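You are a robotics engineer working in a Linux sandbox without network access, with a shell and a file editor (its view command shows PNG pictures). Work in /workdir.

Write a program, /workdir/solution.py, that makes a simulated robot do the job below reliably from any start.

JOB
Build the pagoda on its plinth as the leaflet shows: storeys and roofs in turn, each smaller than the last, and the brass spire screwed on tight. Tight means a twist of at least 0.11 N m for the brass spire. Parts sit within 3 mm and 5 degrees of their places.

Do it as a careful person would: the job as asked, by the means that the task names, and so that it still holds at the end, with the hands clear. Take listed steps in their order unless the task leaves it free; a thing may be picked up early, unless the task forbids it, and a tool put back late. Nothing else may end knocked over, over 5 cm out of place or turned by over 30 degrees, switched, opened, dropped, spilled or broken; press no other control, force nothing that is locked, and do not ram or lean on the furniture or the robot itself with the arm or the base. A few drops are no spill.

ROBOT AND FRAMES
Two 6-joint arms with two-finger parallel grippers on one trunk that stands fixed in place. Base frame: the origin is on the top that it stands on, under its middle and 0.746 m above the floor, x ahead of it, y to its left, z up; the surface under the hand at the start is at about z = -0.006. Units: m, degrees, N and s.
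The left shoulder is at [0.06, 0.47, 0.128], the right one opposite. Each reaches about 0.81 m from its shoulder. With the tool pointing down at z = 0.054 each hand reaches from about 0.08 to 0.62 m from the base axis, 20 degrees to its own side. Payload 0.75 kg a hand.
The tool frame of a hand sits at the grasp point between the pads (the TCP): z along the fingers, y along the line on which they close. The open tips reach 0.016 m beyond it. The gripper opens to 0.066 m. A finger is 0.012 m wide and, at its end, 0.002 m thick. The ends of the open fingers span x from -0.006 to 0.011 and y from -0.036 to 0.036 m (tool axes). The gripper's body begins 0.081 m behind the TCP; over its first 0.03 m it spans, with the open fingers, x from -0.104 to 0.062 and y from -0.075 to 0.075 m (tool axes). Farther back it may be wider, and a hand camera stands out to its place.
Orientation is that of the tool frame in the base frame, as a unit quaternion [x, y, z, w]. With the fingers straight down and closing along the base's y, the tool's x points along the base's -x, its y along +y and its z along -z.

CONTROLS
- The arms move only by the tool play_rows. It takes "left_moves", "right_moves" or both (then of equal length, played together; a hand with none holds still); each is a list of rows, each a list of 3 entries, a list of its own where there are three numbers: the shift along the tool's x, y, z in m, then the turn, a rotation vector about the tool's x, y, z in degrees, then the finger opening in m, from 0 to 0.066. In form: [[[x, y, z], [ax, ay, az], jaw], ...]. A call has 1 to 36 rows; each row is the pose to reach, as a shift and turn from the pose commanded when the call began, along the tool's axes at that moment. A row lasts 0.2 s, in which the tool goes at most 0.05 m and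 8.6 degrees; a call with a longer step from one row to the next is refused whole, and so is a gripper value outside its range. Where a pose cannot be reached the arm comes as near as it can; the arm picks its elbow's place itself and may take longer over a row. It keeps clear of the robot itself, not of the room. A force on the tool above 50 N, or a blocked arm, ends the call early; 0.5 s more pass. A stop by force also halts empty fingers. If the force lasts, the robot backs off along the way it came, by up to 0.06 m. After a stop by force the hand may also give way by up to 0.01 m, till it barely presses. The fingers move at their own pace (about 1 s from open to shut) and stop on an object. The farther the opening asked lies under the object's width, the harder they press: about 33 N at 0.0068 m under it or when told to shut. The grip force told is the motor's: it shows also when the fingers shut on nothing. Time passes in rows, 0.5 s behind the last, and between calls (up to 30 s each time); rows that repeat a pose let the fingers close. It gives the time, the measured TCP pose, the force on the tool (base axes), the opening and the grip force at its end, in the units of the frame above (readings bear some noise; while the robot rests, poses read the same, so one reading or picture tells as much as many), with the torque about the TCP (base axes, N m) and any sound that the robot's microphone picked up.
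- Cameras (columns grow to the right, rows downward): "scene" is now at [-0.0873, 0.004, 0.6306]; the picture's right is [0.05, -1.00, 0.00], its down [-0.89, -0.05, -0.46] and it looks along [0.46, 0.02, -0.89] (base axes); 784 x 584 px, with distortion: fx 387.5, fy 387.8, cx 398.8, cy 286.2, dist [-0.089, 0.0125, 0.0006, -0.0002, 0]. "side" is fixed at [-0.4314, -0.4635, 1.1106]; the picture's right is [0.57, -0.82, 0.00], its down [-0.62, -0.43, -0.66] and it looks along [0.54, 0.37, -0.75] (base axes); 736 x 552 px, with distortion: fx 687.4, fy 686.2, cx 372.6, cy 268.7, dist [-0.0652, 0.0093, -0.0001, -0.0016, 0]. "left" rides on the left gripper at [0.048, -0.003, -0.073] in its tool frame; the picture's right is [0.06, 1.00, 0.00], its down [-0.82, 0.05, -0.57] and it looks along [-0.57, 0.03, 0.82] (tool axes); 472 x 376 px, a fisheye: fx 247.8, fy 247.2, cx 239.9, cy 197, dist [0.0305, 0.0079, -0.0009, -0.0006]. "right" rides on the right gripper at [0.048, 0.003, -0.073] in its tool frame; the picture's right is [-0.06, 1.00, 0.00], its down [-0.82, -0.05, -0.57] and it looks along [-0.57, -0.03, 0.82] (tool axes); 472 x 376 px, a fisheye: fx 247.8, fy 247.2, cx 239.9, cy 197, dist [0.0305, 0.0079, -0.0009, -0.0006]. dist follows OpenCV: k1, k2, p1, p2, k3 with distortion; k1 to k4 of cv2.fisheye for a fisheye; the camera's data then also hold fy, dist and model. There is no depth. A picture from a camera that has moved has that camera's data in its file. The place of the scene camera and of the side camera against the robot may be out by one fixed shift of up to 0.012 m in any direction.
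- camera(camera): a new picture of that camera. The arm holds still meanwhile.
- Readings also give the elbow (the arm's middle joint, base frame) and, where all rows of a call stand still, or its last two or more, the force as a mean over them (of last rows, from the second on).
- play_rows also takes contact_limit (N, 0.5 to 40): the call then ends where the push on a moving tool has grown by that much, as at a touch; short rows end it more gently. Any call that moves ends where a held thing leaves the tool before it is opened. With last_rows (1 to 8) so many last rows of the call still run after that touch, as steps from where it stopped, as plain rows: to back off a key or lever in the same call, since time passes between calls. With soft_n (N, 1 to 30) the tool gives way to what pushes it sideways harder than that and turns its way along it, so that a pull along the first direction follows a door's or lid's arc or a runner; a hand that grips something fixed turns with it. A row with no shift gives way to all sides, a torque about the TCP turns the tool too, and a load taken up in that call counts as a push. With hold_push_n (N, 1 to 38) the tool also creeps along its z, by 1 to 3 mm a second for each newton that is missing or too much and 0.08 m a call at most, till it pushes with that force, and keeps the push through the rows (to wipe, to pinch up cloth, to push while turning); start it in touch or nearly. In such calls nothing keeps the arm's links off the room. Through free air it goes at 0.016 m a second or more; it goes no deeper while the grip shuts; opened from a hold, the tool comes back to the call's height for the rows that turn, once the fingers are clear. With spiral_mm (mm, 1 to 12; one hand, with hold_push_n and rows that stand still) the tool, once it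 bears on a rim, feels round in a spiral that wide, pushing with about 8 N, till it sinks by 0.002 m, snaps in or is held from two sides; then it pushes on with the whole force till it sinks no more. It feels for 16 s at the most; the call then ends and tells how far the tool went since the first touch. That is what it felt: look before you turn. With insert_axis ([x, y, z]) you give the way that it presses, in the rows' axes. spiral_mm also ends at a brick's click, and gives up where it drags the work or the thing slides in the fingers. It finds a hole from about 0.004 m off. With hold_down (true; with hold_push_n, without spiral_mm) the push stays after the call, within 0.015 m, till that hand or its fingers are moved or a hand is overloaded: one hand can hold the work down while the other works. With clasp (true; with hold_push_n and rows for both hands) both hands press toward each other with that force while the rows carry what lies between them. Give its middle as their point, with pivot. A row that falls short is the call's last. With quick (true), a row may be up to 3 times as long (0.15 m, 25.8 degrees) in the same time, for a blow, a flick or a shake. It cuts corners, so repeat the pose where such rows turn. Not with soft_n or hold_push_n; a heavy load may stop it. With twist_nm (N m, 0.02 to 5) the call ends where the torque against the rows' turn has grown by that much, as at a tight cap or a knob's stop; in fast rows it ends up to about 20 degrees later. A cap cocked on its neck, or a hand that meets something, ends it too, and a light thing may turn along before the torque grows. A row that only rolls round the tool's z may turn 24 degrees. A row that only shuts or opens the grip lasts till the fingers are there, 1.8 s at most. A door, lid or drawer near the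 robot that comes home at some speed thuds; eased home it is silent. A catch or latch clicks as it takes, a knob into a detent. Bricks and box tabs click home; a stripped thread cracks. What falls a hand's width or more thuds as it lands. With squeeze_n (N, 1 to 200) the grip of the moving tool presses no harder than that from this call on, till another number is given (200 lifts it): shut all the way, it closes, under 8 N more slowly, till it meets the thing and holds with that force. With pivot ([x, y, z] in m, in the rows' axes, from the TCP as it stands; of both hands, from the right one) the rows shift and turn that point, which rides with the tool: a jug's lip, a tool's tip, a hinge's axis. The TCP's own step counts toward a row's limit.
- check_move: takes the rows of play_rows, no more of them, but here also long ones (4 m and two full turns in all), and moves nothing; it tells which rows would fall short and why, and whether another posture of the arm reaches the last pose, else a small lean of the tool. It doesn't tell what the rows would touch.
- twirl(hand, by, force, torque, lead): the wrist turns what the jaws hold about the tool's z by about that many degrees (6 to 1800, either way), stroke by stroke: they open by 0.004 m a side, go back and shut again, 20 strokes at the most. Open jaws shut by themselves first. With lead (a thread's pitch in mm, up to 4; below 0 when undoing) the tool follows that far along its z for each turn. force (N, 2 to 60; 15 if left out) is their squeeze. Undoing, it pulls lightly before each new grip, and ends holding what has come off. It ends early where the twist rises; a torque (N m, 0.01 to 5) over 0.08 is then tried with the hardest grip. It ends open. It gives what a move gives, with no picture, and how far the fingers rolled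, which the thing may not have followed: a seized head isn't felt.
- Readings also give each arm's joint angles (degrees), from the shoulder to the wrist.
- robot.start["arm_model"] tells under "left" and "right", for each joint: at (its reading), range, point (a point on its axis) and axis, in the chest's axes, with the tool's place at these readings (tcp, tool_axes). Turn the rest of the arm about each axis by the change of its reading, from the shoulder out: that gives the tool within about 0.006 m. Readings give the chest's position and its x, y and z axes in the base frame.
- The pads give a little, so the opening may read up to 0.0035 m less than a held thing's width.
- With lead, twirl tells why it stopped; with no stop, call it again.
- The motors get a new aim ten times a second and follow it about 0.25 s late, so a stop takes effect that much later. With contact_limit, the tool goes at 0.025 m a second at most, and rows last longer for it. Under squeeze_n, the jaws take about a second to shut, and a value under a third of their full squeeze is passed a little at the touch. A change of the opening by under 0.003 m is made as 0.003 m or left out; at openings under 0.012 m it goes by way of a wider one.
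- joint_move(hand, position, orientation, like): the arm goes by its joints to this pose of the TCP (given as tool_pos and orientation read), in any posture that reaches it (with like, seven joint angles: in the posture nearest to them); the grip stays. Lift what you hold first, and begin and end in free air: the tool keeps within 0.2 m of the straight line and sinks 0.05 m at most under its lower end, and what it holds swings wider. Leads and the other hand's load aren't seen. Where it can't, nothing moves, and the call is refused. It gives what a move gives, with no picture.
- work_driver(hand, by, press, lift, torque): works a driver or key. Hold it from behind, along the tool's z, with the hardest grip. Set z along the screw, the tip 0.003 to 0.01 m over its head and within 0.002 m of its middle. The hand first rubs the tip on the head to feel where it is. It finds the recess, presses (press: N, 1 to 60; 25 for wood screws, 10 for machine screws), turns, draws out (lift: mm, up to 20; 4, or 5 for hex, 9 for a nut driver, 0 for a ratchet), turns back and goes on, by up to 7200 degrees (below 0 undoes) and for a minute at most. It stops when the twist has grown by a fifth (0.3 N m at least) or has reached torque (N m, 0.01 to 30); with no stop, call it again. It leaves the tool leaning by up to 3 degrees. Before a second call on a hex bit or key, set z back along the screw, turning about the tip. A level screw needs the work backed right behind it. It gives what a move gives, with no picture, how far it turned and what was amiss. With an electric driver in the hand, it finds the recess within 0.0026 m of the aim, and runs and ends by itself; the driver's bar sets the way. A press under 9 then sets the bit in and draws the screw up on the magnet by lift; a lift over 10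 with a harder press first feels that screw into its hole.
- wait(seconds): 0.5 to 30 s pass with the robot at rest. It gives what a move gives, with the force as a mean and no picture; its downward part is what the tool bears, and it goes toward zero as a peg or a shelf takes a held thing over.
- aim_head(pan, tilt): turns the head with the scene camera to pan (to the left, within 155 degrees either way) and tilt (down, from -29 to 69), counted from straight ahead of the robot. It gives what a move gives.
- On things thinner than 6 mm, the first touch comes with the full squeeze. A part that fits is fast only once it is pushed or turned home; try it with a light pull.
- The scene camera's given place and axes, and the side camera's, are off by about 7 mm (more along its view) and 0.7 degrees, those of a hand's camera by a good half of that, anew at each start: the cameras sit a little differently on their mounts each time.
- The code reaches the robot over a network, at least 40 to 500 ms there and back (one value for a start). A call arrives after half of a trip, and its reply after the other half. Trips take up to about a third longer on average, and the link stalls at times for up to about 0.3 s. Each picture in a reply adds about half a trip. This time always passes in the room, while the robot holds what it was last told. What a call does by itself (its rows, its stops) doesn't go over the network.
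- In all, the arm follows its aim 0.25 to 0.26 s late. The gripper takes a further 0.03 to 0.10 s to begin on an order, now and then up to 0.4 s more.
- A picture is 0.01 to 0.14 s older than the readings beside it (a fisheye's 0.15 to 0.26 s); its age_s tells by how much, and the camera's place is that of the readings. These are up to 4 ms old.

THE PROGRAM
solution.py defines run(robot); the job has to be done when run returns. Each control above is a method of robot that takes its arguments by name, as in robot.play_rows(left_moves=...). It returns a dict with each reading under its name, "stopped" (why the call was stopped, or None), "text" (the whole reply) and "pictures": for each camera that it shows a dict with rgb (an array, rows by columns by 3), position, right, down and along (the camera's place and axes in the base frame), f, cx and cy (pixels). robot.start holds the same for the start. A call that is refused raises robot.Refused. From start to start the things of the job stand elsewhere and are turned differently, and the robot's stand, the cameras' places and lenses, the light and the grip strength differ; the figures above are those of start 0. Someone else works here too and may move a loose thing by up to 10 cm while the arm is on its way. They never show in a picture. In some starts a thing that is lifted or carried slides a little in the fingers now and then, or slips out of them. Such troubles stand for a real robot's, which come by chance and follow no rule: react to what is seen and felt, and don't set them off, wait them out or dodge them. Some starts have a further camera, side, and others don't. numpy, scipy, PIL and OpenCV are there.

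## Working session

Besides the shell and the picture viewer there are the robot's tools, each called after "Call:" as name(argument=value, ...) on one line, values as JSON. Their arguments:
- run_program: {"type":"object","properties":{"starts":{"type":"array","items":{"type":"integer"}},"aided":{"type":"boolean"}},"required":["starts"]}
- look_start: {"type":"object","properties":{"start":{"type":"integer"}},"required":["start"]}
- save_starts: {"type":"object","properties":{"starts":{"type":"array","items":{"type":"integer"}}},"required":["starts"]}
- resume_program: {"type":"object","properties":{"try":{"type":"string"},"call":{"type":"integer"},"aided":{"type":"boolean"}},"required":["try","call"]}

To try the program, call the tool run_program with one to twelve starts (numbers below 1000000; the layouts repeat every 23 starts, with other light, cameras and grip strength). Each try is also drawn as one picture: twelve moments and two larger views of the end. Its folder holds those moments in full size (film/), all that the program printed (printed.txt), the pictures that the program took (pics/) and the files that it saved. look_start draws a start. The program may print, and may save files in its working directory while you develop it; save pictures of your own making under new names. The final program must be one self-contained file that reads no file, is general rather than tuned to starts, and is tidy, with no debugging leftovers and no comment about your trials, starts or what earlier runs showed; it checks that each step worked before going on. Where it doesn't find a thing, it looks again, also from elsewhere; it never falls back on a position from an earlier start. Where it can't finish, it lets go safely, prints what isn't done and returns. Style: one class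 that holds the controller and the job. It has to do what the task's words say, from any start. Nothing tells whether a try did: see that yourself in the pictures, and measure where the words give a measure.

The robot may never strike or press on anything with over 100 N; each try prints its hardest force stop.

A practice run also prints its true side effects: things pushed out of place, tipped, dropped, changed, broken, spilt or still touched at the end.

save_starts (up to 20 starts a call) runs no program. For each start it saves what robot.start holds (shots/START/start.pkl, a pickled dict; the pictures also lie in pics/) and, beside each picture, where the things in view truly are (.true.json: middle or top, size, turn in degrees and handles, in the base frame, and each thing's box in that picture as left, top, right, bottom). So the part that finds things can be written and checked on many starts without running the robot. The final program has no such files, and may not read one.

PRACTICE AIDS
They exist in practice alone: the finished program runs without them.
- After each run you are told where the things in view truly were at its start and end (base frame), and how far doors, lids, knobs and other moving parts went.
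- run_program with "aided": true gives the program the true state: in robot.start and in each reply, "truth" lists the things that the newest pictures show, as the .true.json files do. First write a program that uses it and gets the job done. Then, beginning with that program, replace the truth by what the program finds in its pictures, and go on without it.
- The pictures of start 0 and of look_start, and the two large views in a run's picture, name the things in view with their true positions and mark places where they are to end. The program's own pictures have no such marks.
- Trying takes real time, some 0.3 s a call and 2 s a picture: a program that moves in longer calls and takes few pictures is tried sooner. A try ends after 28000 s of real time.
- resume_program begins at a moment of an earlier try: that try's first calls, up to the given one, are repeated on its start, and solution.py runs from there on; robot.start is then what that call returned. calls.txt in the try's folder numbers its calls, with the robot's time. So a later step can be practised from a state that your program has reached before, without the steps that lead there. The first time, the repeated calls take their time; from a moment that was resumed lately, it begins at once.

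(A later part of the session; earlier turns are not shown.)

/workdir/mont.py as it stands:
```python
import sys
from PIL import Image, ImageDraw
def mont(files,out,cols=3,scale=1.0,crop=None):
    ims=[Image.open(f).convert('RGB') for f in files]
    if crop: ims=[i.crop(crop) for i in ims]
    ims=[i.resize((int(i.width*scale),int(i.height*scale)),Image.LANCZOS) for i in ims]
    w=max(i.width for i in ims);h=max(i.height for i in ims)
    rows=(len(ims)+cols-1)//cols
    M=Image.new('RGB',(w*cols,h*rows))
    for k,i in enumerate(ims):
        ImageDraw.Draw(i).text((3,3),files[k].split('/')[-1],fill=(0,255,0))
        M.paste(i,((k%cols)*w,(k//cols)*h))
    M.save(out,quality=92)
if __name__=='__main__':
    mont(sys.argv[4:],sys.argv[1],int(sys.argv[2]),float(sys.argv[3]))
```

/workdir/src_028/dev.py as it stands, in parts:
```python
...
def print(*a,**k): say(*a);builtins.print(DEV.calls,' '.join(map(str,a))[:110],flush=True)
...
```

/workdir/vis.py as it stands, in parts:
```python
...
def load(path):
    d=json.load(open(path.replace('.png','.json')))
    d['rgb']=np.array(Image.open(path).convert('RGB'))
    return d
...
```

Call:
run_program(starts=[92,94,95,96,97,98,99,100,101,107,112,114], aided=true)

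```text
start 92: the program ran to its end; ended at 929 s after 537 calls; force stops 0; side effects: none; picture: runs/030_start92/film.png
truly, at the start (base frame, m): pagoda plinth middle [0.163, -0.02, 0.014], turned 166.0 degrees; largest pagoda storey middle [0.059, -0.274, 0.014], turned 168.0 degrees; largest pagoda roof middle [0.477, 0.429, 0.013], turned 164.0 degrees; second largest pagoda storey middle [0.312, 0.31, 0.014], turned 17.0 degrees; second largest pagoda roof middle [0.349, -0.035, 0.013], turned 53.0 degrees; second smallest pagoda storey middle [0.214, -0.262, 0.014], turned 155.0 degrees; second smallest pagoda roof middle [0.227, 0.208, 0.013], turned 72.0 degrees; smallest pagoda storey middle [0.543, 0.29, 0.014], turned 79.0 degrees; smallest pagoda roof middle [0.371, -0.3, 0.012], turned 157.0 degrees; brass spire middle [0.446, -0.126, 0.002], turned -88.0 degrees; pagoda leaflet middle [0.631, -0.016, 0.126], turned -106.0 degrees
truly, at the end (base frame, m): pagoda plinth middle [0.163, -0.02, 0.014], turned 166.0 degrees; largest pagoda storey middle [0.163, -0.02, 0.045], turned 166.0 degrees; largest pagoda roof middle [0.162, -0.02, 0.074], turned 76.0 degrees; second largest pagoda storey middle [0.162, -0.02, 0.103], turned -13.0 degrees; second largest pagoda roof middle [0.162, -0.02, 0.132], turned 77.0 degrees; second smallest pagoda storey middle [0.162, -0.019, 0.161], turned 167.0 degrees; second smallest pagoda roof middle [0.162, -0.019, 0.19], turned -13.0 degrees; smallest pagoda storey middle [0.163, -0.019, 0.219], turned -13.0 degrees; smallest pagoda roof middle [0.163, -0.019, 0.247], turned 166.0 degrees; brass spire middle [0.163, -0.019, 0.284], turned -158.0 degrees; notebook middle [0.521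, -0.6, 0.0], turned -107.0 degrees
65 Trouble: the left arm stopped short: stopped in row 1 (left hand): the held thing left the tool; the commanded
537 The pagoda is built.

start 94: the program ran to its end; ended at 900 s after 529 calls; force stops 0; side effects: none; picture: runs/030_start94/film.png
truly, at the start (base frame, m): pagoda plinth middle [0.208, -0.058, 0.017], turned -93.0 degrees; largest pagoda storey middle [0.427, -0.508, 0.017], turned -175.0 degrees; largest pagoda roof middle [0.441, 0.303, 0.016], turned 61.0 degrees; second largest pagoda storey middle [0.192, 0.35, 0.017], turned -17.0 degrees; second largest pagoda roof middle [0.423, -0.011, 0.016], turned 31.0 degrees; second smallest pagoda storey middle [0.254, -0.272, 0.017], turned 16.0 degrees; second smallest pagoda roof middle [0.133, 0.087, 0.016], turned 179.0 degrees; smallest pagoda storey middle [0.337, 0.122, 0.017], turned -149.0 degrees; smallest pagoda roof middle [0.136, -0.332, 0.015], turned 166.0 degrees; brass spire middle [0.408, -0.181, 0.005], turned -31.0 degrees; pagoda leaflet middle [0.629, -0.132, 0.13], turned -90.0 degrees
truly, at the end (base frame, m): pagoda plinth middle [0.209, -0.058, 0.017], turned -98.0 degrees; largest pagoda storey middle [0.209, -0.058, 0.048], turned -99.0 degrees; largest pagoda roof middle [0.208, -0.058, 0.077], turned -9.0 degrees; second largest pagoda storey middle [0.208, -0.058, 0.106], turned 172.0 degrees; second largest pagoda roof middle [0.208, -0.058, 0.135], turned -8.0 degrees; second smallest pagoda storey middle [0.208, -0.058, 0.164], turned 81.0 degrees; second smallest pagoda roof middle [0.208, -0.058, 0.193], turned 173.0 degrees; smallest pagoda storey middle [0.208, -0.058, 0.222], turned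 82.0 degrees; smallest pagoda roof middle [0.208, -0.058, 0.25], turned -97.0 degrees; brass spire middle [0.208, -0.058, 0.287], turned 179.0 degrees; notebook middle [0.57, -0.69, 0.003], turned -101.0 degrees
331 Trouble: the right arm stopped short: stopped in row 5 (right hand): the held thing left the tool; the command
529 The pagoda is built.

start 95: the program ran to its end; ended at 1130 s after 584 calls; force stops 1, the hardest at 66 N; side effects: none; picture: runs/030_start95/film.png
truly, at the start (base frame, m): pagoda plinth middle [0.149, -0.11, 0.013], turned -4.0 degrees; largest pagoda storey middle [0.311, -0.081, 0.012], turned -53.0 degrees; largest pagoda roof middle [0.398, 0.306, 0.011], turned 49.0 degrees; second largest pagoda storey middle [-0.029, 0.12, 0.012], turned -178.0 degrees; second largest pagoda roof middle [0.329, -0.222, 0.011], turned 64.0 degrees; second smallest pagoda storey middle [0.013, -0.282, 0.012], turned -2.0 degrees; second smallest pagoda roof middle [0.302, 0.073, 0.011], turned -108.0 degrees; smallest pagoda storey middle [0.082, 0.111, 0.012], turned -119.0 degrees; smallest pagoda roof middle [0.329, -0.369, 0.011], turned -6.0 degrees; brass spire middle [0.093, -0.252, 0.0], turned 162.0 degrees; pagoda leaflet middle [0.531, -0.072, 0.125], turned -87.0 degrees
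truly, at the end (base frame, m): pagoda plinth middle [0.148, -0.108, 0.013], turned -4.0 degrees; largest pagoda storey middle [0.148, -0.108, 0.043], turned -95.0 degrees; largest pagoda roof middle [0.148, -0.108, 0.072], turned -5.0 degrees; second largest pagoda storey middle [0.148, -0.109, 0.101], turned 85.0 degrees; second largest pagoda roof middle [0.148, -0.109, 0.13], turned 86.0 degrees; second smallest pagoda storey middle [0.148, -0.109, 0.159], turned -5.0 degrees; second smallest pagoda roof middle [0.148, -0.109, 0.188], turned -94.0 degrees; smallest pagoda storey middle [0.148, -0.108, 0.217], turned -4.0 degrees; smallest pagoda roof middle [0.148, -0.108, 0.246], turned 86.0 degrees; brass spire middle [0.148, -0.108, 0.283], turned 4.0 degrees; pen pot middle [0.536, 0.626, 0.041], turned -86.0 degrees; notebook middle [0.553, -0.606, -0.001], turned -94.0 degrees
161 Trouble: the right arm stopped short: stopped in row 5 (right hand): the held thing left the tool; the command
386 Trouble: the right arm stopped short: stopped in row 1 (right hand): the force on the tool passed its limit at
402 Trouble: the right arm stopped short: stopped in row 11 (right hand): the held thing left the tool; the comman
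584 The pagoda is built.

start 96: the program ran to its end; ended at 1048 s after 626 calls; force stops 0; side effects: none; picture: runs/030_start96/film.png
truly, at the start (base frame, m): pagoda plinth middle [0.116, 0.177, 0.011], turned 134.0 degrees; largest pagoda storey middle [0.454, -0.169, 0.011], turned 14.0 degrees; largest pagoda roof middle [0.458, 0.548, 0.01], turned 94.0 degrees; second largest pagoda storey middle [0.247, 0.489, 0.011], turned 74.0 degrees; second largest pagoda roof middle [0.378, 0.065, 0.01], turned -98.0 degrees; second smallest pagoda storey middle [0.329, -0.243, 0.011], turned 0.0 degrees; second smallest pagoda roof middle [0.347, 0.312, 0.01], turned -42.0 degrees; smallest pagoda storey middle [0.498, 0.215, 0.011], turned 154.0 degrees; smallest pagoda roof middle [0.333, -0.113, 0.009], turned 8.0 degrees; brass spire middle [0.294, 0.175, -0.001], turned -130.0 degrees; pagoda leaflet middle [0.66, 0.201, 0.123], turned -84.0 degrees
truly, at the end (base frame, m): pagoda plinth middle [0.112, 0.177, 0.011], turned 124.0 degrees; largest pagoda storey middle [0.112, 0.177, 0.042], turned 123.0 degrees; largest pagoda roof middle [0.112, 0.178, 0.071], turned 33.0 degrees; second largest pagoda storey middle [0.111, 0.178, 0.1], turned 33.0 degrees; second largest pagoda roof middle [0.111, 0.178, 0.129], turned -146.0 degrees; second smallest pagoda storey middle [0.111, 0.177, 0.158], turned 34.0 degrees; second smallest pagoda roof middle [0.111, 0.177, 0.187], turned -56.0 degrees; smallest pagoda storey middle [0.111, 0.177, 0.216], turned 123.0 degrees; smallest pagoda roof middle [0.111, 0.177, 0.244], turned 34.0 degrees; brass spire middle [0.111, 0.177, 0.281], turned -111.0 degrees
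27 Trouble: the right arm stopped short: stopped in row 7 (right hand): the held thing left the tool; the command
626 The pagoda is built.

start 97: the program ran to its end; ended at 967 s after 552 calls; force stops 0; side effects: none; picture: runs/030_start97/film.png
truly, at the start (base frame, m): pagoda plinth middle [0.247, 0.043, 0.02], turned 56.0 degrees; largest pagoda storey middle [0.161, -0.183, 0.02], turned 101.0 degrees; largest pagoda roof middle [0.326, 0.318, 0.019], turned -71.0 degrees; second largest pagoda storey middle [0.363, 0.191, 0.02], turned 31.0 degrees; second largest pagoda roof middle [0.402, -0.173, 0.019], turned 42.0 degrees; second smallest pagoda storey middle [0.092, -0.256, 0.02], turned 144.0 degrees; second smallest pagoda roof middle [0.196, 0.208, 0.019], turned 161.0 degrees; smallest pagoda storey middle [0.11, 0.341, 0.02], turned -77.0 degrees; smallest pagoda roof middle [0.434, -0.332, 0.018], turned -144.0 degrees; brass spire middle [0.168, -0.352, 0.008], turned -74.0 degrees; pagoda leaflet middle [0.625, 0.024, 0.132], turned -80.0 degrees
truly, at the end (base frame, m): pagoda plinth middle [0.252, 0.038, 0.02], turned 44.0 degrees; largest pagoda storey middle [0.252, 0.038, 0.051], turned 47.0 degrees; largest pagoda roof middle [0.252, 0.038, 0.08], turned -46.0 degrees; second largest pagoda storey middle [0.252, 0.038, 0.109], turned 45.0 degrees; second largest pagoda roof middle [0.251, 0.038, 0.138], turned 45.0 degrees; second smallest pagoda storey middle [0.252, 0.038, 0.167], turned 135.0 degrees; second smallest pagoda roof middle [0.252, 0.038, 0.196], turned 135.0 degrees; smallest pagoda storey middle [0.252, 0.037, 0.225], turned 45.0 degrees; smallest pagoda roof middle [0.252, 0.037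, 0.253], turned -45.0 degrees; brass spire middle [0.252, 0.037, 0.29], turned -116.0 degrees; pen pot middle [0.503, 0.709, 0.049], turned -78.0 degrees
344 Trouble: the right arm stopped short: out of reach
552 The pagoda is built.

start 98: the program ran to its end; ended at 951 s after 548 calls; force stops 0; side effects: none; picture: runs/030_start98/film.png
truly, at the start (base frame, m): pagoda plinth middle [0.337, 0.159, 0.014], turned -169.0 degrees; largest pagoda storey middle [0.272, -0.194, 0.014], turned -86.0 degrees; largest pagoda roof middle [0.308, 0.488, 0.013], turned -11.0 degrees; second largest pagoda storey middle [0.379, 0.317, 0.014], turned -159.0 degrees; second largest pagoda roof middle [0.341, -0.026, 0.013], turned 149.0 degrees; second smallest pagoda storey middle [0.434, -0.145, 0.014], turned -150.0 degrees; second smallest pagoda roof middle [0.137, 0.205, 0.013], turned 160.0 degrees; smallest pagoda storey middle [0.465, 0.406, 0.014], turned -164.0 degrees; smallest pagoda roof middle [0.169, -0.296, 0.012], turned 3.0 degrees; brass spire middle [0.379, -0.291, 0.002], turned -139.0 degrees; pagoda leaflet middle [0.623, 0.076, 0.126], turned -82.0 degrees
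truly, at the end (base frame, m): pagoda plinth middle [0.338, 0.159, 0.014], turned -174.0 degrees; largest pagoda storey middle [0.338, 0.16, 0.045], turned 4.0 degrees; largest pagoda roof middle [0.338, 0.16, 0.074], turned -86.0 degrees; second largest pagoda storey middle [0.338, 0.16, 0.103], turned -176.0 degrees; second largest pagoda roof middle [0.338, 0.16, 0.132], turned 96.0 degrees; second smallest pagoda storey middle [0.339, 0.16, 0.161], turned -174.0 degrees; second smallest pagoda roof middle [0.339, 0.16, 0.19], turned -174.0 degrees; smallest pagoda storey middle [0.339, 0.16, 0.219], turned 96.0 degrees; smallest pagoda roof middle [0.339, 0.16, 0.247], turned -84.0 degrees; brass spire middle [0.339, 0.16, 0.284], turned -168.0 degrees
548 The pagoda is built.

start 99: the program ran to its end; ended at 818 s after 440 calls; force stops 0; side effects: none; picture: runs/030_start99/film.png
truly, at the start (base frame, m): pagoda plinth middle [0.336, 0.147, 0.02], turned -84.0 degrees; largest pagoda storey middle [0.289, -0.346, 0.02], turned -174.0 degrees; largest pagoda roof middle [0.293, 0.457, 0.019], turned -165.0 degrees; second largest pagoda storey middle [0.183, 0.288, 0.02], turned -118.0 degrees; second largest pagoda roof middle [0.279, -0.04, 0.019], turned 73.0 degrees; second smallest pagoda storey middle [0.132, -0.2, 0.02], turned -168.0 degrees; second smallest pagoda roof middle [0.123, -0.046, 0.019], turned -66.0 degrees; smallest pagoda storey middle [0.125, 0.055, 0.02], turned -20.0 degrees; smallest pagoda roof middle [0.424, -0.24, 0.018], turned -131.0 degrees; brass spire middle [0.038, -0.331, 0.008], turned -54.0 degrees; pagoda leaflet middle [0.552, 0.097, 0.132], turned -81.0 degrees
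truly, at the end (base frame, m): pagoda plinth middle [0.335, 0.147, 0.02], turned -83.0 degrees; largest pagoda storey middle [0.335, 0.147, 0.051], turned -176.0 degrees; largest pagoda roof middle [0.335, 0.147, 0.08], turned 91.0 degrees; second largest pagoda storey middle [0.335, 0.147, 0.109], turned 178.0 degrees; second largest pagoda roof middle [0.335, 0.147, 0.138], turned 85.0 degrees; second smallest pagoda storey middle [0.335, 0.147, 0.167], turned 172.0 degrees; second smallest pagoda roof middle [0.335, 0.147, 0.196], turned -10.0 degrees; smallest pagoda storey middle [0.335, 0.152, 0.229], turned -10.0 degrees; smallest pagoda roof middle [0.336, 0.16, 0.256], turned 170.0 degrees; brass spire middle [0.338, 0.171, 0.295], turned 97.0 degrees; notebook middle [0.594, -0.572, 0.006], turned -97.0 degrees; pen pot middle [0.624, 0.659, 0.049], turned -89.0 degrees
424 Trouble: the top roof is not as expected
425 Trouble: the top roof is not as expected
426 Trouble: the top roof is not as expected
427 Trouble: the top roof is not as expected
428 Trouble: the top roof is not as expected
429 Trouble: the top roof is not as expected
430 Trouble: the top roof is not as expected
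431 Trouble: the top roof is not as expected
432 Trouble: the top roof is not as expected
433 Trouble: the top roof is not as expected
434 Trouble: the top roof is not as expected
435 Trouble: the top roof is not as expected
436 Trouble: the top roof is not as expected
437 Trouble: the top roof is not as expected
438 Trouble: the top roof is not as expected
439 Trouble: the top roof is not as expected
440 Not done: the spire is not tight

start 100: the program ran to its end; ended at 1128 s after 624 calls; force stops 0; side effects: none; picture: runs/030_start100/film.png
truly, at the start (base frame, m): pagoda plinth middle [0.215, 0.187, 0.011], turned -8.0 degrees; largest pagoda storey middle [0.138, -0.053, 0.01], turned 61.0 degrees; largest pagoda roof middle [0.502, 0.507, 0.009], turned -78.0 degrees; second largest pagoda storey middle [0.348, 0.403, 0.01], turned -134.0 degrees; second largest pagoda roof middle [0.425, -0.041, 0.009], turned -48.0 degrees; second smallest pagoda storey middle [0.197, -0.289, 0.01], turned 167.0 degrees; second smallest pagoda roof middle [0.455, 0.103, 0.009], turned -82.0 degrees; smallest pagoda storey middle [0.411, 0.296, 0.01], turned 156.0 degrees; smallest pagoda roof middle [0.028, -0.276, 0.009], turned -4.0 degrees; brass spire middle [0.254, -0.122, -0.002], turned -163.0 degrees; pagoda leaflet middle [0.682, 0.021, 0.123], turned -105.0 degrees
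truly, at the end (base frame, m): pagoda plinth middle [0.214, 0.186, 0.011], turned -12.0 degrees; largest pagoda storey middle [0.214, 0.186, 0.041], turned 76.0 degrees; largest pagoda roof middle [0.214, 0.187, 0.07], turned -105.0 degrees; second largest pagoda storey middle [0.214, 0.187, 0.099], turned -103.0 degrees; second largest pagoda roof middle [0.213, 0.186, 0.128], turned -102.0 degrees; second smallest pagoda storey middle [0.214, 0.186, 0.157], turned 168.0 degrees; second smallest pagoda roof middle [0.214, 0.185, 0.186], turned -103.0 degrees; smallest pagoda storey middle [0.214, 0.185, 0.215], turned 77.0 degrees; smallest pagoda roof middle [0.214, 0.185, 0.244], turned -103.0 degrees; brass spire middle [0.214, 0.185, 0.281], turned -47.0 degrees; notebook middle [0.555, -0.578, -0.003], turned 71.0 degrees
63 Trouble: the left arm stopped short: stopped in row 5 (left hand): the held thing left the tool; the commanded
221 Trouble: the fingers met the storey 3
624 The pagoda is built.

start 101: the program ran to its end; ended at 953 s after 524 calls; force stops 0; side effects: none; picture: runs/030_start101/film.png
truly, at the start (base frame, m): pagoda plinth middle [0.133, 0.107, 0.015], turned -169.0 degrees; largest pagoda storey middle [0.262, -0.026, 0.015], turned 12.0 degrees; largest pagoda roof middle [0.441, 0.434, 0.014], turned -63.0 degrees; second largest pagoda storey middle [0.147, 0.315, 0.015], turned 32.0 degrees; second largest pagoda roof middle [0.36, -0.226, 0.014], turned 2.0 degrees; second smallest pagoda storey middle [0.182, -0.269, 0.015], turned 107.0 degrees; second smallest pagoda roof middle [0.354, 0.212, 0.014], turned 163.0 degrees; smallest pagoda storey middle [0.416, -0.105, 0.015], turned -88.0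 degrees; smallest pagoda roof middle [0.201, -0.366, 0.013], turned 56.0 degrees; brass spire middle [0.486, -0.335, 0.003], turned -31.0 degrees; pagoda leaflet middle [0.644, 0.047, 0.127], turned -87.0 degrees
truly, at the end (base frame, m): pagoda plinth middle [0.132, 0.107, 0.015], turned -169.0 degrees; largest pagoda storey middle [0.133, 0.107, 0.046], turned 11.0 degrees; largest pagoda roof middle [0.133, 0.108, 0.075], turned -169.0 degrees; second largest pagoda storey middle [0.133, 0.108, 0.104], turned 11.0 degrees; second largest pagoda roof middle [0.133, 0.108, 0.133], turned 102.0 degrees; second smallest pagoda storey middle [0.133, 0.109, 0.162], turned 102.0 degrees; second smallest pagoda roof middle [0.133, 0.108, 0.191], turned 101.0 degrees; smallest pagoda storey middle [0.133, 0.108, 0.22], turned -79.0 degrees; smallest pagoda roof middle [0.133, 0.108, 0.248], turned 11.0 degrees; brass spire middle [0.133, 0.108, 0.285], turned 166.0 degrees; pen pot middle [0.635, 0.647, 0.044], turned -87.0 degrees
524 The pagoda is built.

start 107: the program ran to its end; ended at 1146 s after 588 calls; force stops 0; side effects: none; picture: runs/030_start107/film.png
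truly, at the start (base frame, m): pagoda plinth middle [0.299, 0.005, 0.02], turned -21.0 degrees; largest pagoda storey middle [0.222, -0.209, 0.02], turned -54.0 degrees; largest pagoda roof middle [0.41, 0.347, 0.019], turned -49.0 degrees; second largest pagoda storey middle [0.108, 0.305, 0.02], turned 57.0 degrees; second largest pagoda roof middle [0.366, -0.196, 0.019], turned 127.0 degrees; second smallest pagoda storey middle [0.106, -0.091, 0.02], turned 21.0 degrees; second smallest pagoda roof middle [0.384, 0.154, 0.019], turned -11.0 degrees; smallest pagoda storey middle [0.12, 0.021, 0.02], turned 14.0 degrees; smallest pagoda roof middle [0.123, -0.308, 0.018], turned -115.0 degrees; brass spire middle [-0.048, -0.215, 0.008], turned -143.0 degrees; pagoda leaflet middle [0.625, -0.095, 0.133], turned -92.0 degrees
truly, at the end (base frame, m): pagoda plinth middle [0.306, 0.005, 0.02], turned -29.0 degrees; largest pagoda storey middle [0.306, 0.005, 0.051], turned -28.0 degrees; largest pagoda roof middle [0.305, 0.005, 0.08], turned -29.0 degrees; second largest pagoda storey middle [0.305, 0.004, 0.109], turned 151.0 degrees; second largest pagoda roof middle [0.305, 0.005, 0.138], turned 151.0 degrees; second smallest pagoda storey middle [0.305, 0.005, 0.167], turned -28.0 degrees; second smallest pagoda roof middle [0.305, 0.005, 0.196], turned -29.0 degrees; smallest pagoda storey middle [0.304, 0.004, 0.225], turned 151.0 degrees; smallest pagoda roof middle [0.304, 0.004, 0.253], turned -29.0 degrees; brass spire middle [0.304, 0.004, 0.291], turned -108.0 degrees; notebook middle [0.542, -0.649, 0.006], turned -103.0 degrees
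92 Trouble: the storey 2 needs another grip
278 Trouble: the right arm stopped short: stopped in row 8 (right hand): the held thing left the tool; the command
588 The pagoda is built.

start 112: the program ran to its end; ended at 1039 s after 615 calls; force stops 0; side effects: none; picture: runs/030_start112/film.png
truly, at the start (base frame, m): pagoda plinth middle [0.187, 0.004, 0.02], turned -112.0 degrees; largest pagoda storey middle [0.298, -0.239, 0.02], turned -168.0 degrees; largest pagoda roof middle [0.383, 0.405, 0.019], turned 158.0 degrees; second largest pagoda storey middle [0.35, 0.049, 0.02], turned -82.0 degrees; second largest pagoda roof middle [0.147, -0.179, 0.019], turned -71.0 degrees; second smallest pagoda storey middle [0.269, -0.369, 0.02], turned -161.0 degrees; second smallest pagoda roof middle [0.224, 0.209, 0.019], turned 61.0 degrees; smallest pagoda storey middle [0.19, 0.353, 0.02], turned -148.0 degrees; smallest pagoda roof middle [0.379, -0.053, 0.018], turned -87.0 degrees; brass spire middle [0.343, -0.153, 0.008], turned -98.0 degrees; pagoda leaflet middle [0.6, 0.035, 0.132], turned -83.0 degrees
truly, at the end (base frame, m): pagoda plinth middle [0.187, 0.002, 0.02], turned -120.0 degrees; largest pagoda storey middle [0.186, 0.002, 0.051], turned -120.0 degrees; largest pagoda roof middle [0.186, 0.002, 0.08], turned 59.0 degrees; second largest pagoda storey middle [0.186, 0.002, 0.109], turned 150.0 degrees; second largest pagoda roof middle [0.186, 0.002, 0.138], turned -120.0 degrees; second smallest pagoda storey middle [0.186, 0.001, 0.167], turned -120.0 degrees; second smallest pagoda roof middle [0.185, 0.001, 0.196], turned -31.0 degrees; smallest pagoda storey middle [0.185, 0.002, 0.225], turned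 59.0 degrees; smallest pagoda roof middle [0.185, 0.002, 0.253], turned -120.0 degrees; brass spire middle [0.185, 0.002, 0.29], turned -119.0 degrees; pen pot middle [0.522, 0.7, 0.049], turned -79.0 degrees
294 Trouble: the fingers met the roof 4
615 The pagoda is built.

start 114: the program ran to its end; ended at 1084 s after 611 calls; force stops 0; side effects: none; picture: runs/030_start114/film.png
truly, at the start (base frame, m): pagoda plinth middle [0.4, -0.074, 0.016], turned 143.0 degrees; largest pagoda storey middle [0.525, 0.07, 0.015], turned 89.0 degrees; largest pagoda roof middle [0.334, 0.473, 0.014], turned -119.0 degrees; second largest pagoda storey middle [0.198, 0.307, 0.015], turned -107.0 degrees; second largest pagoda roof middle [0.197, -0.268, 0.014], turned 126.0 degrees; second smallest pagoda storey middle [0.403, -0.324, 0.015], turned -31.0 degrees; second smallest pagoda roof middle [0.324, 0.21, 0.014], turned 4.0 degrees; smallest pagoda storey middle [0.435, 0.093, 0.015], turned 89.0 degrees; smallest pagoda roof middle [0.54, -0.24, 0.014], turned 131.0 degrees; brass spire middle [0.291, 0.075, 0.003], turned 136.0 degrees; pagoda leaflet middle [0.681, 0.166, 0.128], turned -80.0 degrees
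truly, at the end (base frame, m): pagoda plinth middle [0.401, -0.072, 0.016], turned 139.0 degrees; largest pagoda storey middle [0.401, -0.072, 0.046], turned 52.0 degrees; largest pagoda roof middle [0.401, -0.072, 0.075], turned 140.0 degrees; second largest pagoda storey middle [0.401, -0.073, 0.104], turned 140.0 degrees; second largest pagoda roof middle [0.401, -0.073, 0.133], turned 140.0 degrees; second smallest pagoda storey middle [0.401, -0.073, 0.162], turned -41.0 degrees; second smallest pagoda roof middle [0.402, -0.073, 0.191], turned 51.0 degrees; smallest pagoda storey middle [0.402, -0.073, 0.22], turned 141.0 degrees; smallest pagoda roof middle [0.403, -0.073, 0.249], turned 141.0 degrees; brass spire middle [0.403, -0.073, 0.286], turned -148.0 degrees
611 The pagoda is built.
```

```bash
cd /workdir; awk '$1>=392 && $1<=425' runs/030_start99/log.txt | cut -c1-190; echo; awk '$1>=368 && $1<=412' runs/030_start95/log.txt | cut -c1-190; echo; grep -B5 -A1 Trouble runs/030_start{97,100,112}/log.txt -h | cut -c1-150 | tail -32
```

```text
392 stance ('left', 0.012) (np.float64(-49.66135969483345), 0, 150)
393  top 0.61 0.79 h 5.7 [337.2 145.7 261.1] 5.9 true [0. 0. 5.] yaw -93.0 tilt 0 roof -174.0 0 plinth -83.0 t 718.1
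395  top 0.69 0.77 h 5.9 [337.8 144.6 260.6] 6.1 true [0. 0. 5.] yaw -93.0 tilt 0 roof -174.0 0 plinth -83.0 t 721.9
405  top 0.56 0.76 h 4.9 [336.3 145.4 261. ] -11.8 true [0. 0. 5.] yaw -36.0 tilt 0 roof 169.0 0 plinth -83.0 t 748.8
414  top 0.55 0.76 h 4.2 [336.2 145.3 261.4] -16.5 true [0. 0. 4.] yaw 24.0 tilt 0 roof 164.0 0 plinth -83.0 t 774.8
424 Trouble: the top roof is not as expected
424 stance ('left', 0.012) (np.float64(-49.66135969483345), 0, 150)
425 Trouble: the top roof is not as expected
425 stance ('left', 0.012) (np.float64(-49.66135969483345), 0, 150)

368  locate right 9 moved 1.8 0.71 trim 
373 put right [ 0.18 -0.3  -0.01]
384  lower None [-14.3, -2.8, 33.7]
385    ! play_rows stopped in row 1 (right hand): the force on the tool passed its limit  None
386 Trouble: the right arm stopped short: stopped in row 1 (right hand): the force on the tool passed its limit at 66 N (the readings are from after the stop); the commanded pose is now the 
389 survey [0, 9] [ 149. -107.  -12.] [0.148, -0.108, 0.013] -4.0
389 stance ('right', 0.035) (np.float64(76.1504249424963), 0, 150)
389 pick right 9 72 0 0.98 [ 55.  -8. 147.   0.  41.  -0.] at [ 0.18 -0.29 -0.01] [0. 0. 1.] t 699.4
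391  locate right 9 moved 6.4 0.77 trim [ 0.5  0.3  0.5 -2.  -0.3  2.8]
395  locate right 9 moved 1.4 0.79 trim 
401    ! play_rows stopped in row 11 (right hand): the held thing left the tool; the comm None
402 Trouble: the right arm stopped short: stopped in row 11 (right hand): the held thing left the tool; the commanded pose is now the measured one
405 survey [0, 9] [ 149. -107.  -12.] [0.148, -0.108, 0.013] -4.0
405 stance ('right', 0.035) (np.float64(76.1504249424963), 0, 150)
405 pick left 9 0 68 0.89 [ -57.   48.   65.  -34.   49. -112.] at [ 0.31 -0.11 -0.  ] [-0.98 -0.   -0.21] t 727.7
407  locate left 9 moved 9.9 0.52 trim [-1.2  0.2  0.3  4.1 -0.3  0.2]
411  locate left 9 moved 1.3 0.54 trim 

337  placed true [ 0.  0.  0. -0.] tilt 0
340 survey [0, 9] [249.  40.  -2.] [0.249, 0.04, 0.02] 56.0
340 stance ('left', 0.035) (np.float64(-66.2473073537686), 5, 90)
340 pick right 9 336 68 0.41 [ 14.   2. 148.  34.  65.  62.] at [ 0.16 -0.32  0.01] [-0.98  0.   -0.21] t 540.1
342  locate right 9 moved 2.1 0.63 trim [-0.4  0.3 -0.2 -0.4  1.   2.1]
344 Trouble: the right arm stopped short: out of reach
346 survey [0, 9] [249.  40.  -2.] [0.249, 0.04, 0.02] 56.0
--
51 survey [0, 2, 3, 4, 5, 6, 7, 8, 9] [213. 185.  -4.] [0.215, 0.186, 0.011] -8.0
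51 pick left 2 0 10 1.01 [  4.  20. 103.   2.  48. -10.] at [ 0.5   0.51 -0.  ] [0. 0. 1.] t 77.9
53  locate left 2 moved 5.2 0.78 trim [-1.4 -0.4 -0.3  4.4 -0.7 -1. ]
56  locate left 2 moved 0.3 0.73 trim 
62    ! play_rows stopped in row 5 (left hand): the held thing left the tool; the comman None
63 Trouble: the left arm stopped short: stopped in row 5 (left hand): the held thing left the tool; the commanded pose is now the measured one
66 survey [0, 2, 3, 4, 5, 6, 7, 8, 9] [213. 185.  -4.] [0.215, 0.186, 0.011] -8.0
--
207  lower None [-0.7, -2.8, 16.2]
211 survey [0, 5, 6, 7, 8, 9] [213. 185.  -4.] [0.215, 0.186, 0.011] -8.0
211 pick left 5 270 36 0.95 [-75.  52.  53. -14.  41.  23.] at [ 0.2  -0.19 -0.  ] [0. 0. 1.] t 340.5
214  locate left 5 moved 3.6 0.87 trim [-1.8 -0.3 -0.4  4.5 -0.7 -1.3]
218  locate left 5 moved 0.9 0.86 trim 
221 Trouble: the fingers met the storey 3
225 survey [0, 5, 6, 7, 8, 9] [213. 185.  -4.] [0.215, 0.186, 0.011] -8.0
--
281  placed true [-0.4  0.9  0.  -0. ] tilt 0
285 survey [0, 8, 9] [189.   3.  -3.] [0.187, 0.004, 0.02] -112.0
285 pick left 8 270 20 1.00 [-55.  48.  54. -12.  61.  35.] at [ 0.38 -0.05 -0.  ] [0. 0. 1.] t 441.3
287  locate left 8 moved 4.2 0.53 trim [ 0.9  0.9 -0.7  0.2  2.4  0.2]
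291  locate left 8 moved 0.8 0.62 trim 
294 Trouble: the fingers met the roof 4
297 survey [0, 8, 9] [189.   3.  -3.] [0.187, 0.004, 0.02] -112.0
```

```bash
cd /workdir && cat > rows.py <<'E'
from lib import *
run,a,b=sys.argv[1],int(sys.argv[2]),int(sys.argv[3])
for e in pickle.load(open(f'/workdir/runs/{run}/log.pkl','rb')):
    if a<=e[0]<=b and e[1]!='look':
        r=e[3];h=e[2].get('hand') or ('left' if 'left_moves' in e[2] else 'right');m=e[2].get(h+'_moves',[[[0,0,0],[0,0,0],0]])
        print(e[0],e[1][:4],h[0],len(m),(np.array(m[-1][0])*1e3).round(1),np.array(m[-1][1]).round(0),m[-1][2],'->',(np.array(r[h+'_tool_pos'])*1e3).round(1),r[h+'_joint angles'],r[h+'_wrist_force'],r[h+'_moment'][2],r[h+'_finger_gap'],(r['stopped'] or '')[:30],*[(k,v) for k,v in r.items() if 'reach' in k])
E
python3 rows.py 030_start99 405 424; echo; python3 rows.py 030_start95 374 386; echo;  python3 rows.py 030_start97 341 344; echo; python3 rows.py 030_start100 217 221;echo; python3 rows.py 030_start112 290 294; python3 mont.py pics/m.png 3 0.55 runs/030_start99/v{414,424}l.jpg runs/030_start95/v{373,375}r.jpg runs/030_start100/v218l.jpg runs/030_start112/v291l.jpg
```

```text
406 play l 6 [-4.4  1.8  4.4] [-0. -1.  0.] 0.066 -> [335.1 146.6 285.8] [48.9, 15.5, 0.0, 58.3, 1.6, 106.5, 146.8] [4.9, -4.2, 3.3] 0.02 0.066 
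407 play l 3 [ 0.  0. -0.] [-0. -0.  0.] 0.0 -> [334.7 147.7 285.5] [48.9, 15.2, 0.0, 58.8, 1.5, 106.2, 146.8] [1.1, -0.8, 0.1] -0.02 0.0221 
408 play l 20 [ 0.4 -0.5  6.3] [ -1.   0. 130.] 0.0 -> [334.  148.5 285. ] [48.9, 15.0, 0.0, 59.1, 1.5, 106.2, 17.1] [-0.8, -0.2, 0.6] 0.09 0.0221 
409 play l 20 [-0.9 -0.4 -0. ] [ -0.   0. 130.] 0.0 -> [334.5 148.1 284.5] [48.9, 15.1, 0.0, 59.1, 1.4, 106.1, -113.1] [-0.6, 0.6, 1.1] 0.06 0.0221 
410 play l 8 [ 0.1  0.7 -0. ] [ 0. -0. 40.] 0.0 -> [334.8 147.4 284.6] [48.9, 15.1, 0.0, 58.9, 1.5, 106.1, -152.9] [-0.2, 0.5, -0.5] 0.06 0.0221 
411 play l 3 [-0.6  0.1 -6.3] [-0.  1.  0.] 0.0 -> [334.4 147.5 284.7] [48.9, 15.1, 0.0, 58.9, 1.6, 106.2, -153.1] [-1.1, 2.2, -0.3] 0.09 0.0221 
412 play l 3 [0. 0. 0.] [ 0. -0. -0.] 0.066 -> [335.  147.5 284.7] [48.9, 15.1, 0.0, 58.9, 1.4, 106.1, -153.1] [0.2, -0.6, -0.4] -0.01 0.0658 
413 play l 19 [ 0.   0.1 -3.1] [ 0.  1. 60.] 0.066 -> [335.3 146.2 289.4] [48.9, 15.1, 0.0, 58.0, 1.7, 106.3, 146.6] [0.8, -0.5, -0.3] -0.04 0.0658 
415 play l 6 [-1.9  0.7  3.5] [-0. -0.  0.] 0.066 -> [335.8 146.9 284.6] [48.9, 15.3, 0.0, 58.6, 1.4, 106.1, 146.8] [3.9, -5.1, 3.1] -0.02 0.0658 
416 play l 6 [ 0.2  0.4 -1. ] [-0.  0. -0.] 0.066 -> [335.1 146.5 286.3] [48.9, 15.6, 0.0, 58.0, 1.7, 106.7, 146.8] [4.4, -4.6, 3.5] -0.01 0.0658 
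417 play l 3 [0. 0. 0.] [ 0. -0. -0.] 0.0 -> [334.9 147.  286. ] [48.9, 15.2, 0.0, 58.6, 1.6, 106.3, 146.8] [1.4, -2.8, 0.0] -0.01 0.0211 
418 play l 20 [ 0.4 -0.6  6.3] [ -1.   0. 130.] 0.0 -> [333.9 148.3 285.4] [48.8, 14.9, 0.0, 59.2, 1.7, 106.2, 17.2] [-1.2, 0.7, 0.7] 0.1 0.0207 
419 play l 20 [-0.9 -0.4 -0. ] [ -0.   0. 130.] 0.0 -> [334.2 148.6 285.3] [48.8, 14.9, 0.0, 59.1, 1.6, 106.2, -112.7] [-2.2, 2.7, -0.6] 0.06 0.0207 
420 play l 8 [0.1 1.  0. ] [ 0. -0. 40.] 0.0 -> [334.7 147.5 285. ] [48.8, 15.3, 0.0, 58.7, 1.6, 106.3, -152.5] [-2.0, 3.0, 0.1] 0.05 0.0207 
421 play l 3 [-0.5  0.2 -6.3] [-0.  1.  0.] 0.0 -> [335.  147.4 285.1] [48.8, 15.3, 0.0, 58.7, 1.5, 106.3, -152.6] [-0.6, 0.1, -0.2] 0.05 0.0207 
422 play l 3 [-0.  0.  0.] [ 0. -0.  0.] 0.066 -> [335.5 146.9 286.2] [48.8, 15.3, 0.0, 58.4, 1.6, 106.2, -152.7] [0.4, -1.4, -0.2] 0.06 0.066 
423 play l 19 [-0.3  0.3 -3.1] [ 0.  1. 60.] 0.066 -> [335.7 146.2 288.7] [48.8, 15.3, 0.0, 58.0, 1.7, 106.3, 147.0] [1.4, -2.0, 1.3] -0.05 0.066 

374 play r 20 [ 80.7  59.6 -32.2] [ 10.  27. 140.] 0.0 -> [ 123.6 -336.    97.8] [107.5, -14.2, 0.0, 145.1, -30.4, 85.9, 106.5] [-1.4, 2.9, -1.4] 0.07 0.022 
375 play r 11 [-22.4  64.6  51.3] [ 6. -1. 36.] 0.0 -> [ 169.  -293.1   44.5] [93.7, 6.2, 0.0, 138.9, -38.5, 74.8, 141.9] [-0.1, -2.8, -0.1] -0.01 0.022 
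377 play r 6 [20.4  0.3 21.6] [-0. -2.  1.] 0.0 -> [ 172.9 -292.3   17.6] [93.7, 12.3, 0.0, 139.7, -41.3, 70.2, 149.3] [-1.1, 1.7, 1.2] -0.02 0.022 
378 play r 5 [2.6 1.4 1.9] [-0.  0. -0.] 0.0 -> [ 172.6 -292.3   12.6] [93.7, 13.4, 0.0, 139.7, -41.5, 69.4, 150.1] [0.4, 0.9, 1.3] -0.05 0.022 
379 play r 5 [ 4.8 -0.8  4.8] [ 0. -0. -1.] 0.0 -> [ 173.  -292.1   11. ] [94.2, 14.3, 0.0, 139.7, -42.2, 69.5, 150.4] [-5.8, 0.6, 16.3] 0.06 0.0214 
380 play r 5 [1.9 1.  1.9] [-0. -0. -0.] 0.0 -> [ 173.2 -292.    10.6] [94.4, 14.6, 0.0, 139.7, -42.5, 69.7, 150.8] [-7.8, 0.2, 24.1] 0.05 0.0214 
381 play r 5 [1.9 1.  1.9] [-0. -0. -0.] 0.0 -> [ 172.8 -291.6    9.8] [94.8, 15.1, 0.0, 139.7, -42.8, 69.7, 151.5] [-9.7, 0.6, 25.3] -0.05 0.0214 
382 play r 6 [ 0. -0. -0.] [ 0. -0.  0.] 0.0 -> [ 172.4 -290.8    8.1] [94.8, 15.2, 0.0, 139.7, -42.9, 69.2, 151.6] [-8.3, 1.7, 19.0] 0.01 0.0211 
383 play r 5 [1.9 0.9 1.9] [-0. -0. -0.] 0.0 -> [ 172.4 -290.8    8. ] [94.8, 15.2, 0.0, 139.7, -42.9, 69.2, 151.6] [-15.5, -2.7, 33.1] 0.05 0.0211 
384 play r 6 [0. 0. 0.] [-0. -0. -0.] 0.0 -> [ 172.5 -290.8    7.9] [94.8, 15.3, 0.0, 139.7, -42.9, 69.2, 151.8] [-14.3, -2.8, 33.7] 0.11 0.0211 
385 play r 3 [0. 0. 0.] [-0. -0. -0.] 0.066 -> [ 166.6 -301.6    9.6] [95.8, 15.2, 0.0, 140.5, -40.7, 70.6, 151.8] [-0.7, -0.5, -0.3] -0.07 0.0468 stopped in row 1 (right hand):
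386 join r 1 [0. 0. 0.] [0 0 0] 0 -> [ 166.9 -303.2   25.9] [95.6, 11.8, 0.0, 140.4, -39.8, 73.6, 149.0] [0.5, 1.1, -2.2] 0.03 0.0347 

341 play r 15 [123.4 136.7 210.6] [-1. 44. 70.] 0.066 -> [ 181.2 -335.8   69.9] [14.4, -8.0, 0.0, 142.5, 31.1, 75.5, 68.2] [1.5, 0.1, 0.3] 0.09 0.0658 
343 play r 7 [-23.6   8.2  30.3] [-1.  2.  4.] 0.066 -> [ 179.7 -338.    42.8] [12.7, -4.8, 0.0, 146.4, 33.5, 68.2, 65.5] [1.1, 1.2, 1.3] 0.03 0.0658  ('right hand out of reach, approached as far as the arm can', "row 4 (row 4: the arm would meet the robot's body; short by 0.008 m and 1.0 degrees)")
344 join r 1 [0. 0. 0.] [0 0 0] 0 -> [ 174.3 -339.8   58.2] [12.7, -7.9, 0.0, 145.8, 32.5, 72.4, 68.2] [-0.5, -0.6, -2.9] -0.01 0.0658 

217 play l 8 [ 0.1  0.8 -0.4] [-0. -0. -0.] 0.066 -> [ 210.8 -182.7   44.8] [73.2, 49.8, 0.0, 53.6, 18.3, 44.0, -24.9] [-1.0, 2.8, 0.9] -0.01 0.066 
219 play l 3 [0. 0. 0.] [-0.  0. -0.] 0.06 -> [ 211.1 -182.4   41.2] [73.2, 50.1, 0.0, 53.6, 18.3, 44.0, -24.9] [0.8, -2.2, 0.3] -0.01 0.06 
220 play l 5 [ 8.7  1.4 11.7] [-0.  0. -0.] 0.06 -> [ 211.6 -184.2   31.8] [73.2, 51.0, 0.0, 53.9, 18.9, 42.4, -25.5] [-0.1, -0.7, 0.9] 0.02 0.06 
221 play l 5 [-30.2  -2.7 -35.8] [-0. -1.  1.] 0.06 -> [ 210.5 -180.9   52.4] [73.1, 49.5, 0.0, 52.6, 18.1, 46.3, -24.7] [-0.2, 0.3, -2.4] -0.03 0.06 

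290 play l 8 [0.5 1.  0.3] [-0.  0. -0.] 0.066 -> [375.2 -60.6  53. ] [56.1, 45.3, 0.0, 56.0, 11.5, 59.3, -34.3] [0.5, -0.4, 1.4] 0.04 0.0658 
292 play l 3 [ 0. -0.  0.] [0. 0. 0.] 0.045399999999999996 -> [373.  -58.   47.4] [56.1, 45.7, 0.0, 56.0, 11.6, 60.3, -34.3] [-4.3, 5.0, 0.2] 0.02 0.0458 
293 play l 5 [ 3.  -0.   7.5] [-0.  0. -0.] 0.045399999999999996 -> [375.3 -61.   45.2] [56.1, 46.0, 0.0, 56.2, 11.7, 58.7, -34.6] [0.9, -0.9, 0.7] 0.0 0.0458 
294 play l 5 [-15.8   2.6 -32.4] [-1. -1.  0.] 0.045399999999999996 -> [374.  -58.4  55.4] [56.1, 45.5, 0.0, 54.9, 11.2, 61.5, -34.4] [0.6, 0.1, -2.4] -0.03 0.0458 Traceback (most recent call last):
  File "/workdir/mont.py", line 15, in <module>
    mont(sys.argv[4:],sys.argv[1],int(sys.argv[2]),float(sys.argv[3]))
    ~~~~^^^^^^^^^^^^^^^^^^^^^^^^^^^^^^^^^^^^^^^^^^^^^^^^^^^^^^^^^^^^^^
  File "/workdir/mont.py", line 4, in mont
    ims=[Image.open(f).convert('RGB') for f in files]
         ~~~~~~~~~~^^^
    fp = builtins.open(filename, "rb")
FileNotFoundError: [Errno 2] No such file or directory: 'runs/030_start95/v375r.jpg'
```

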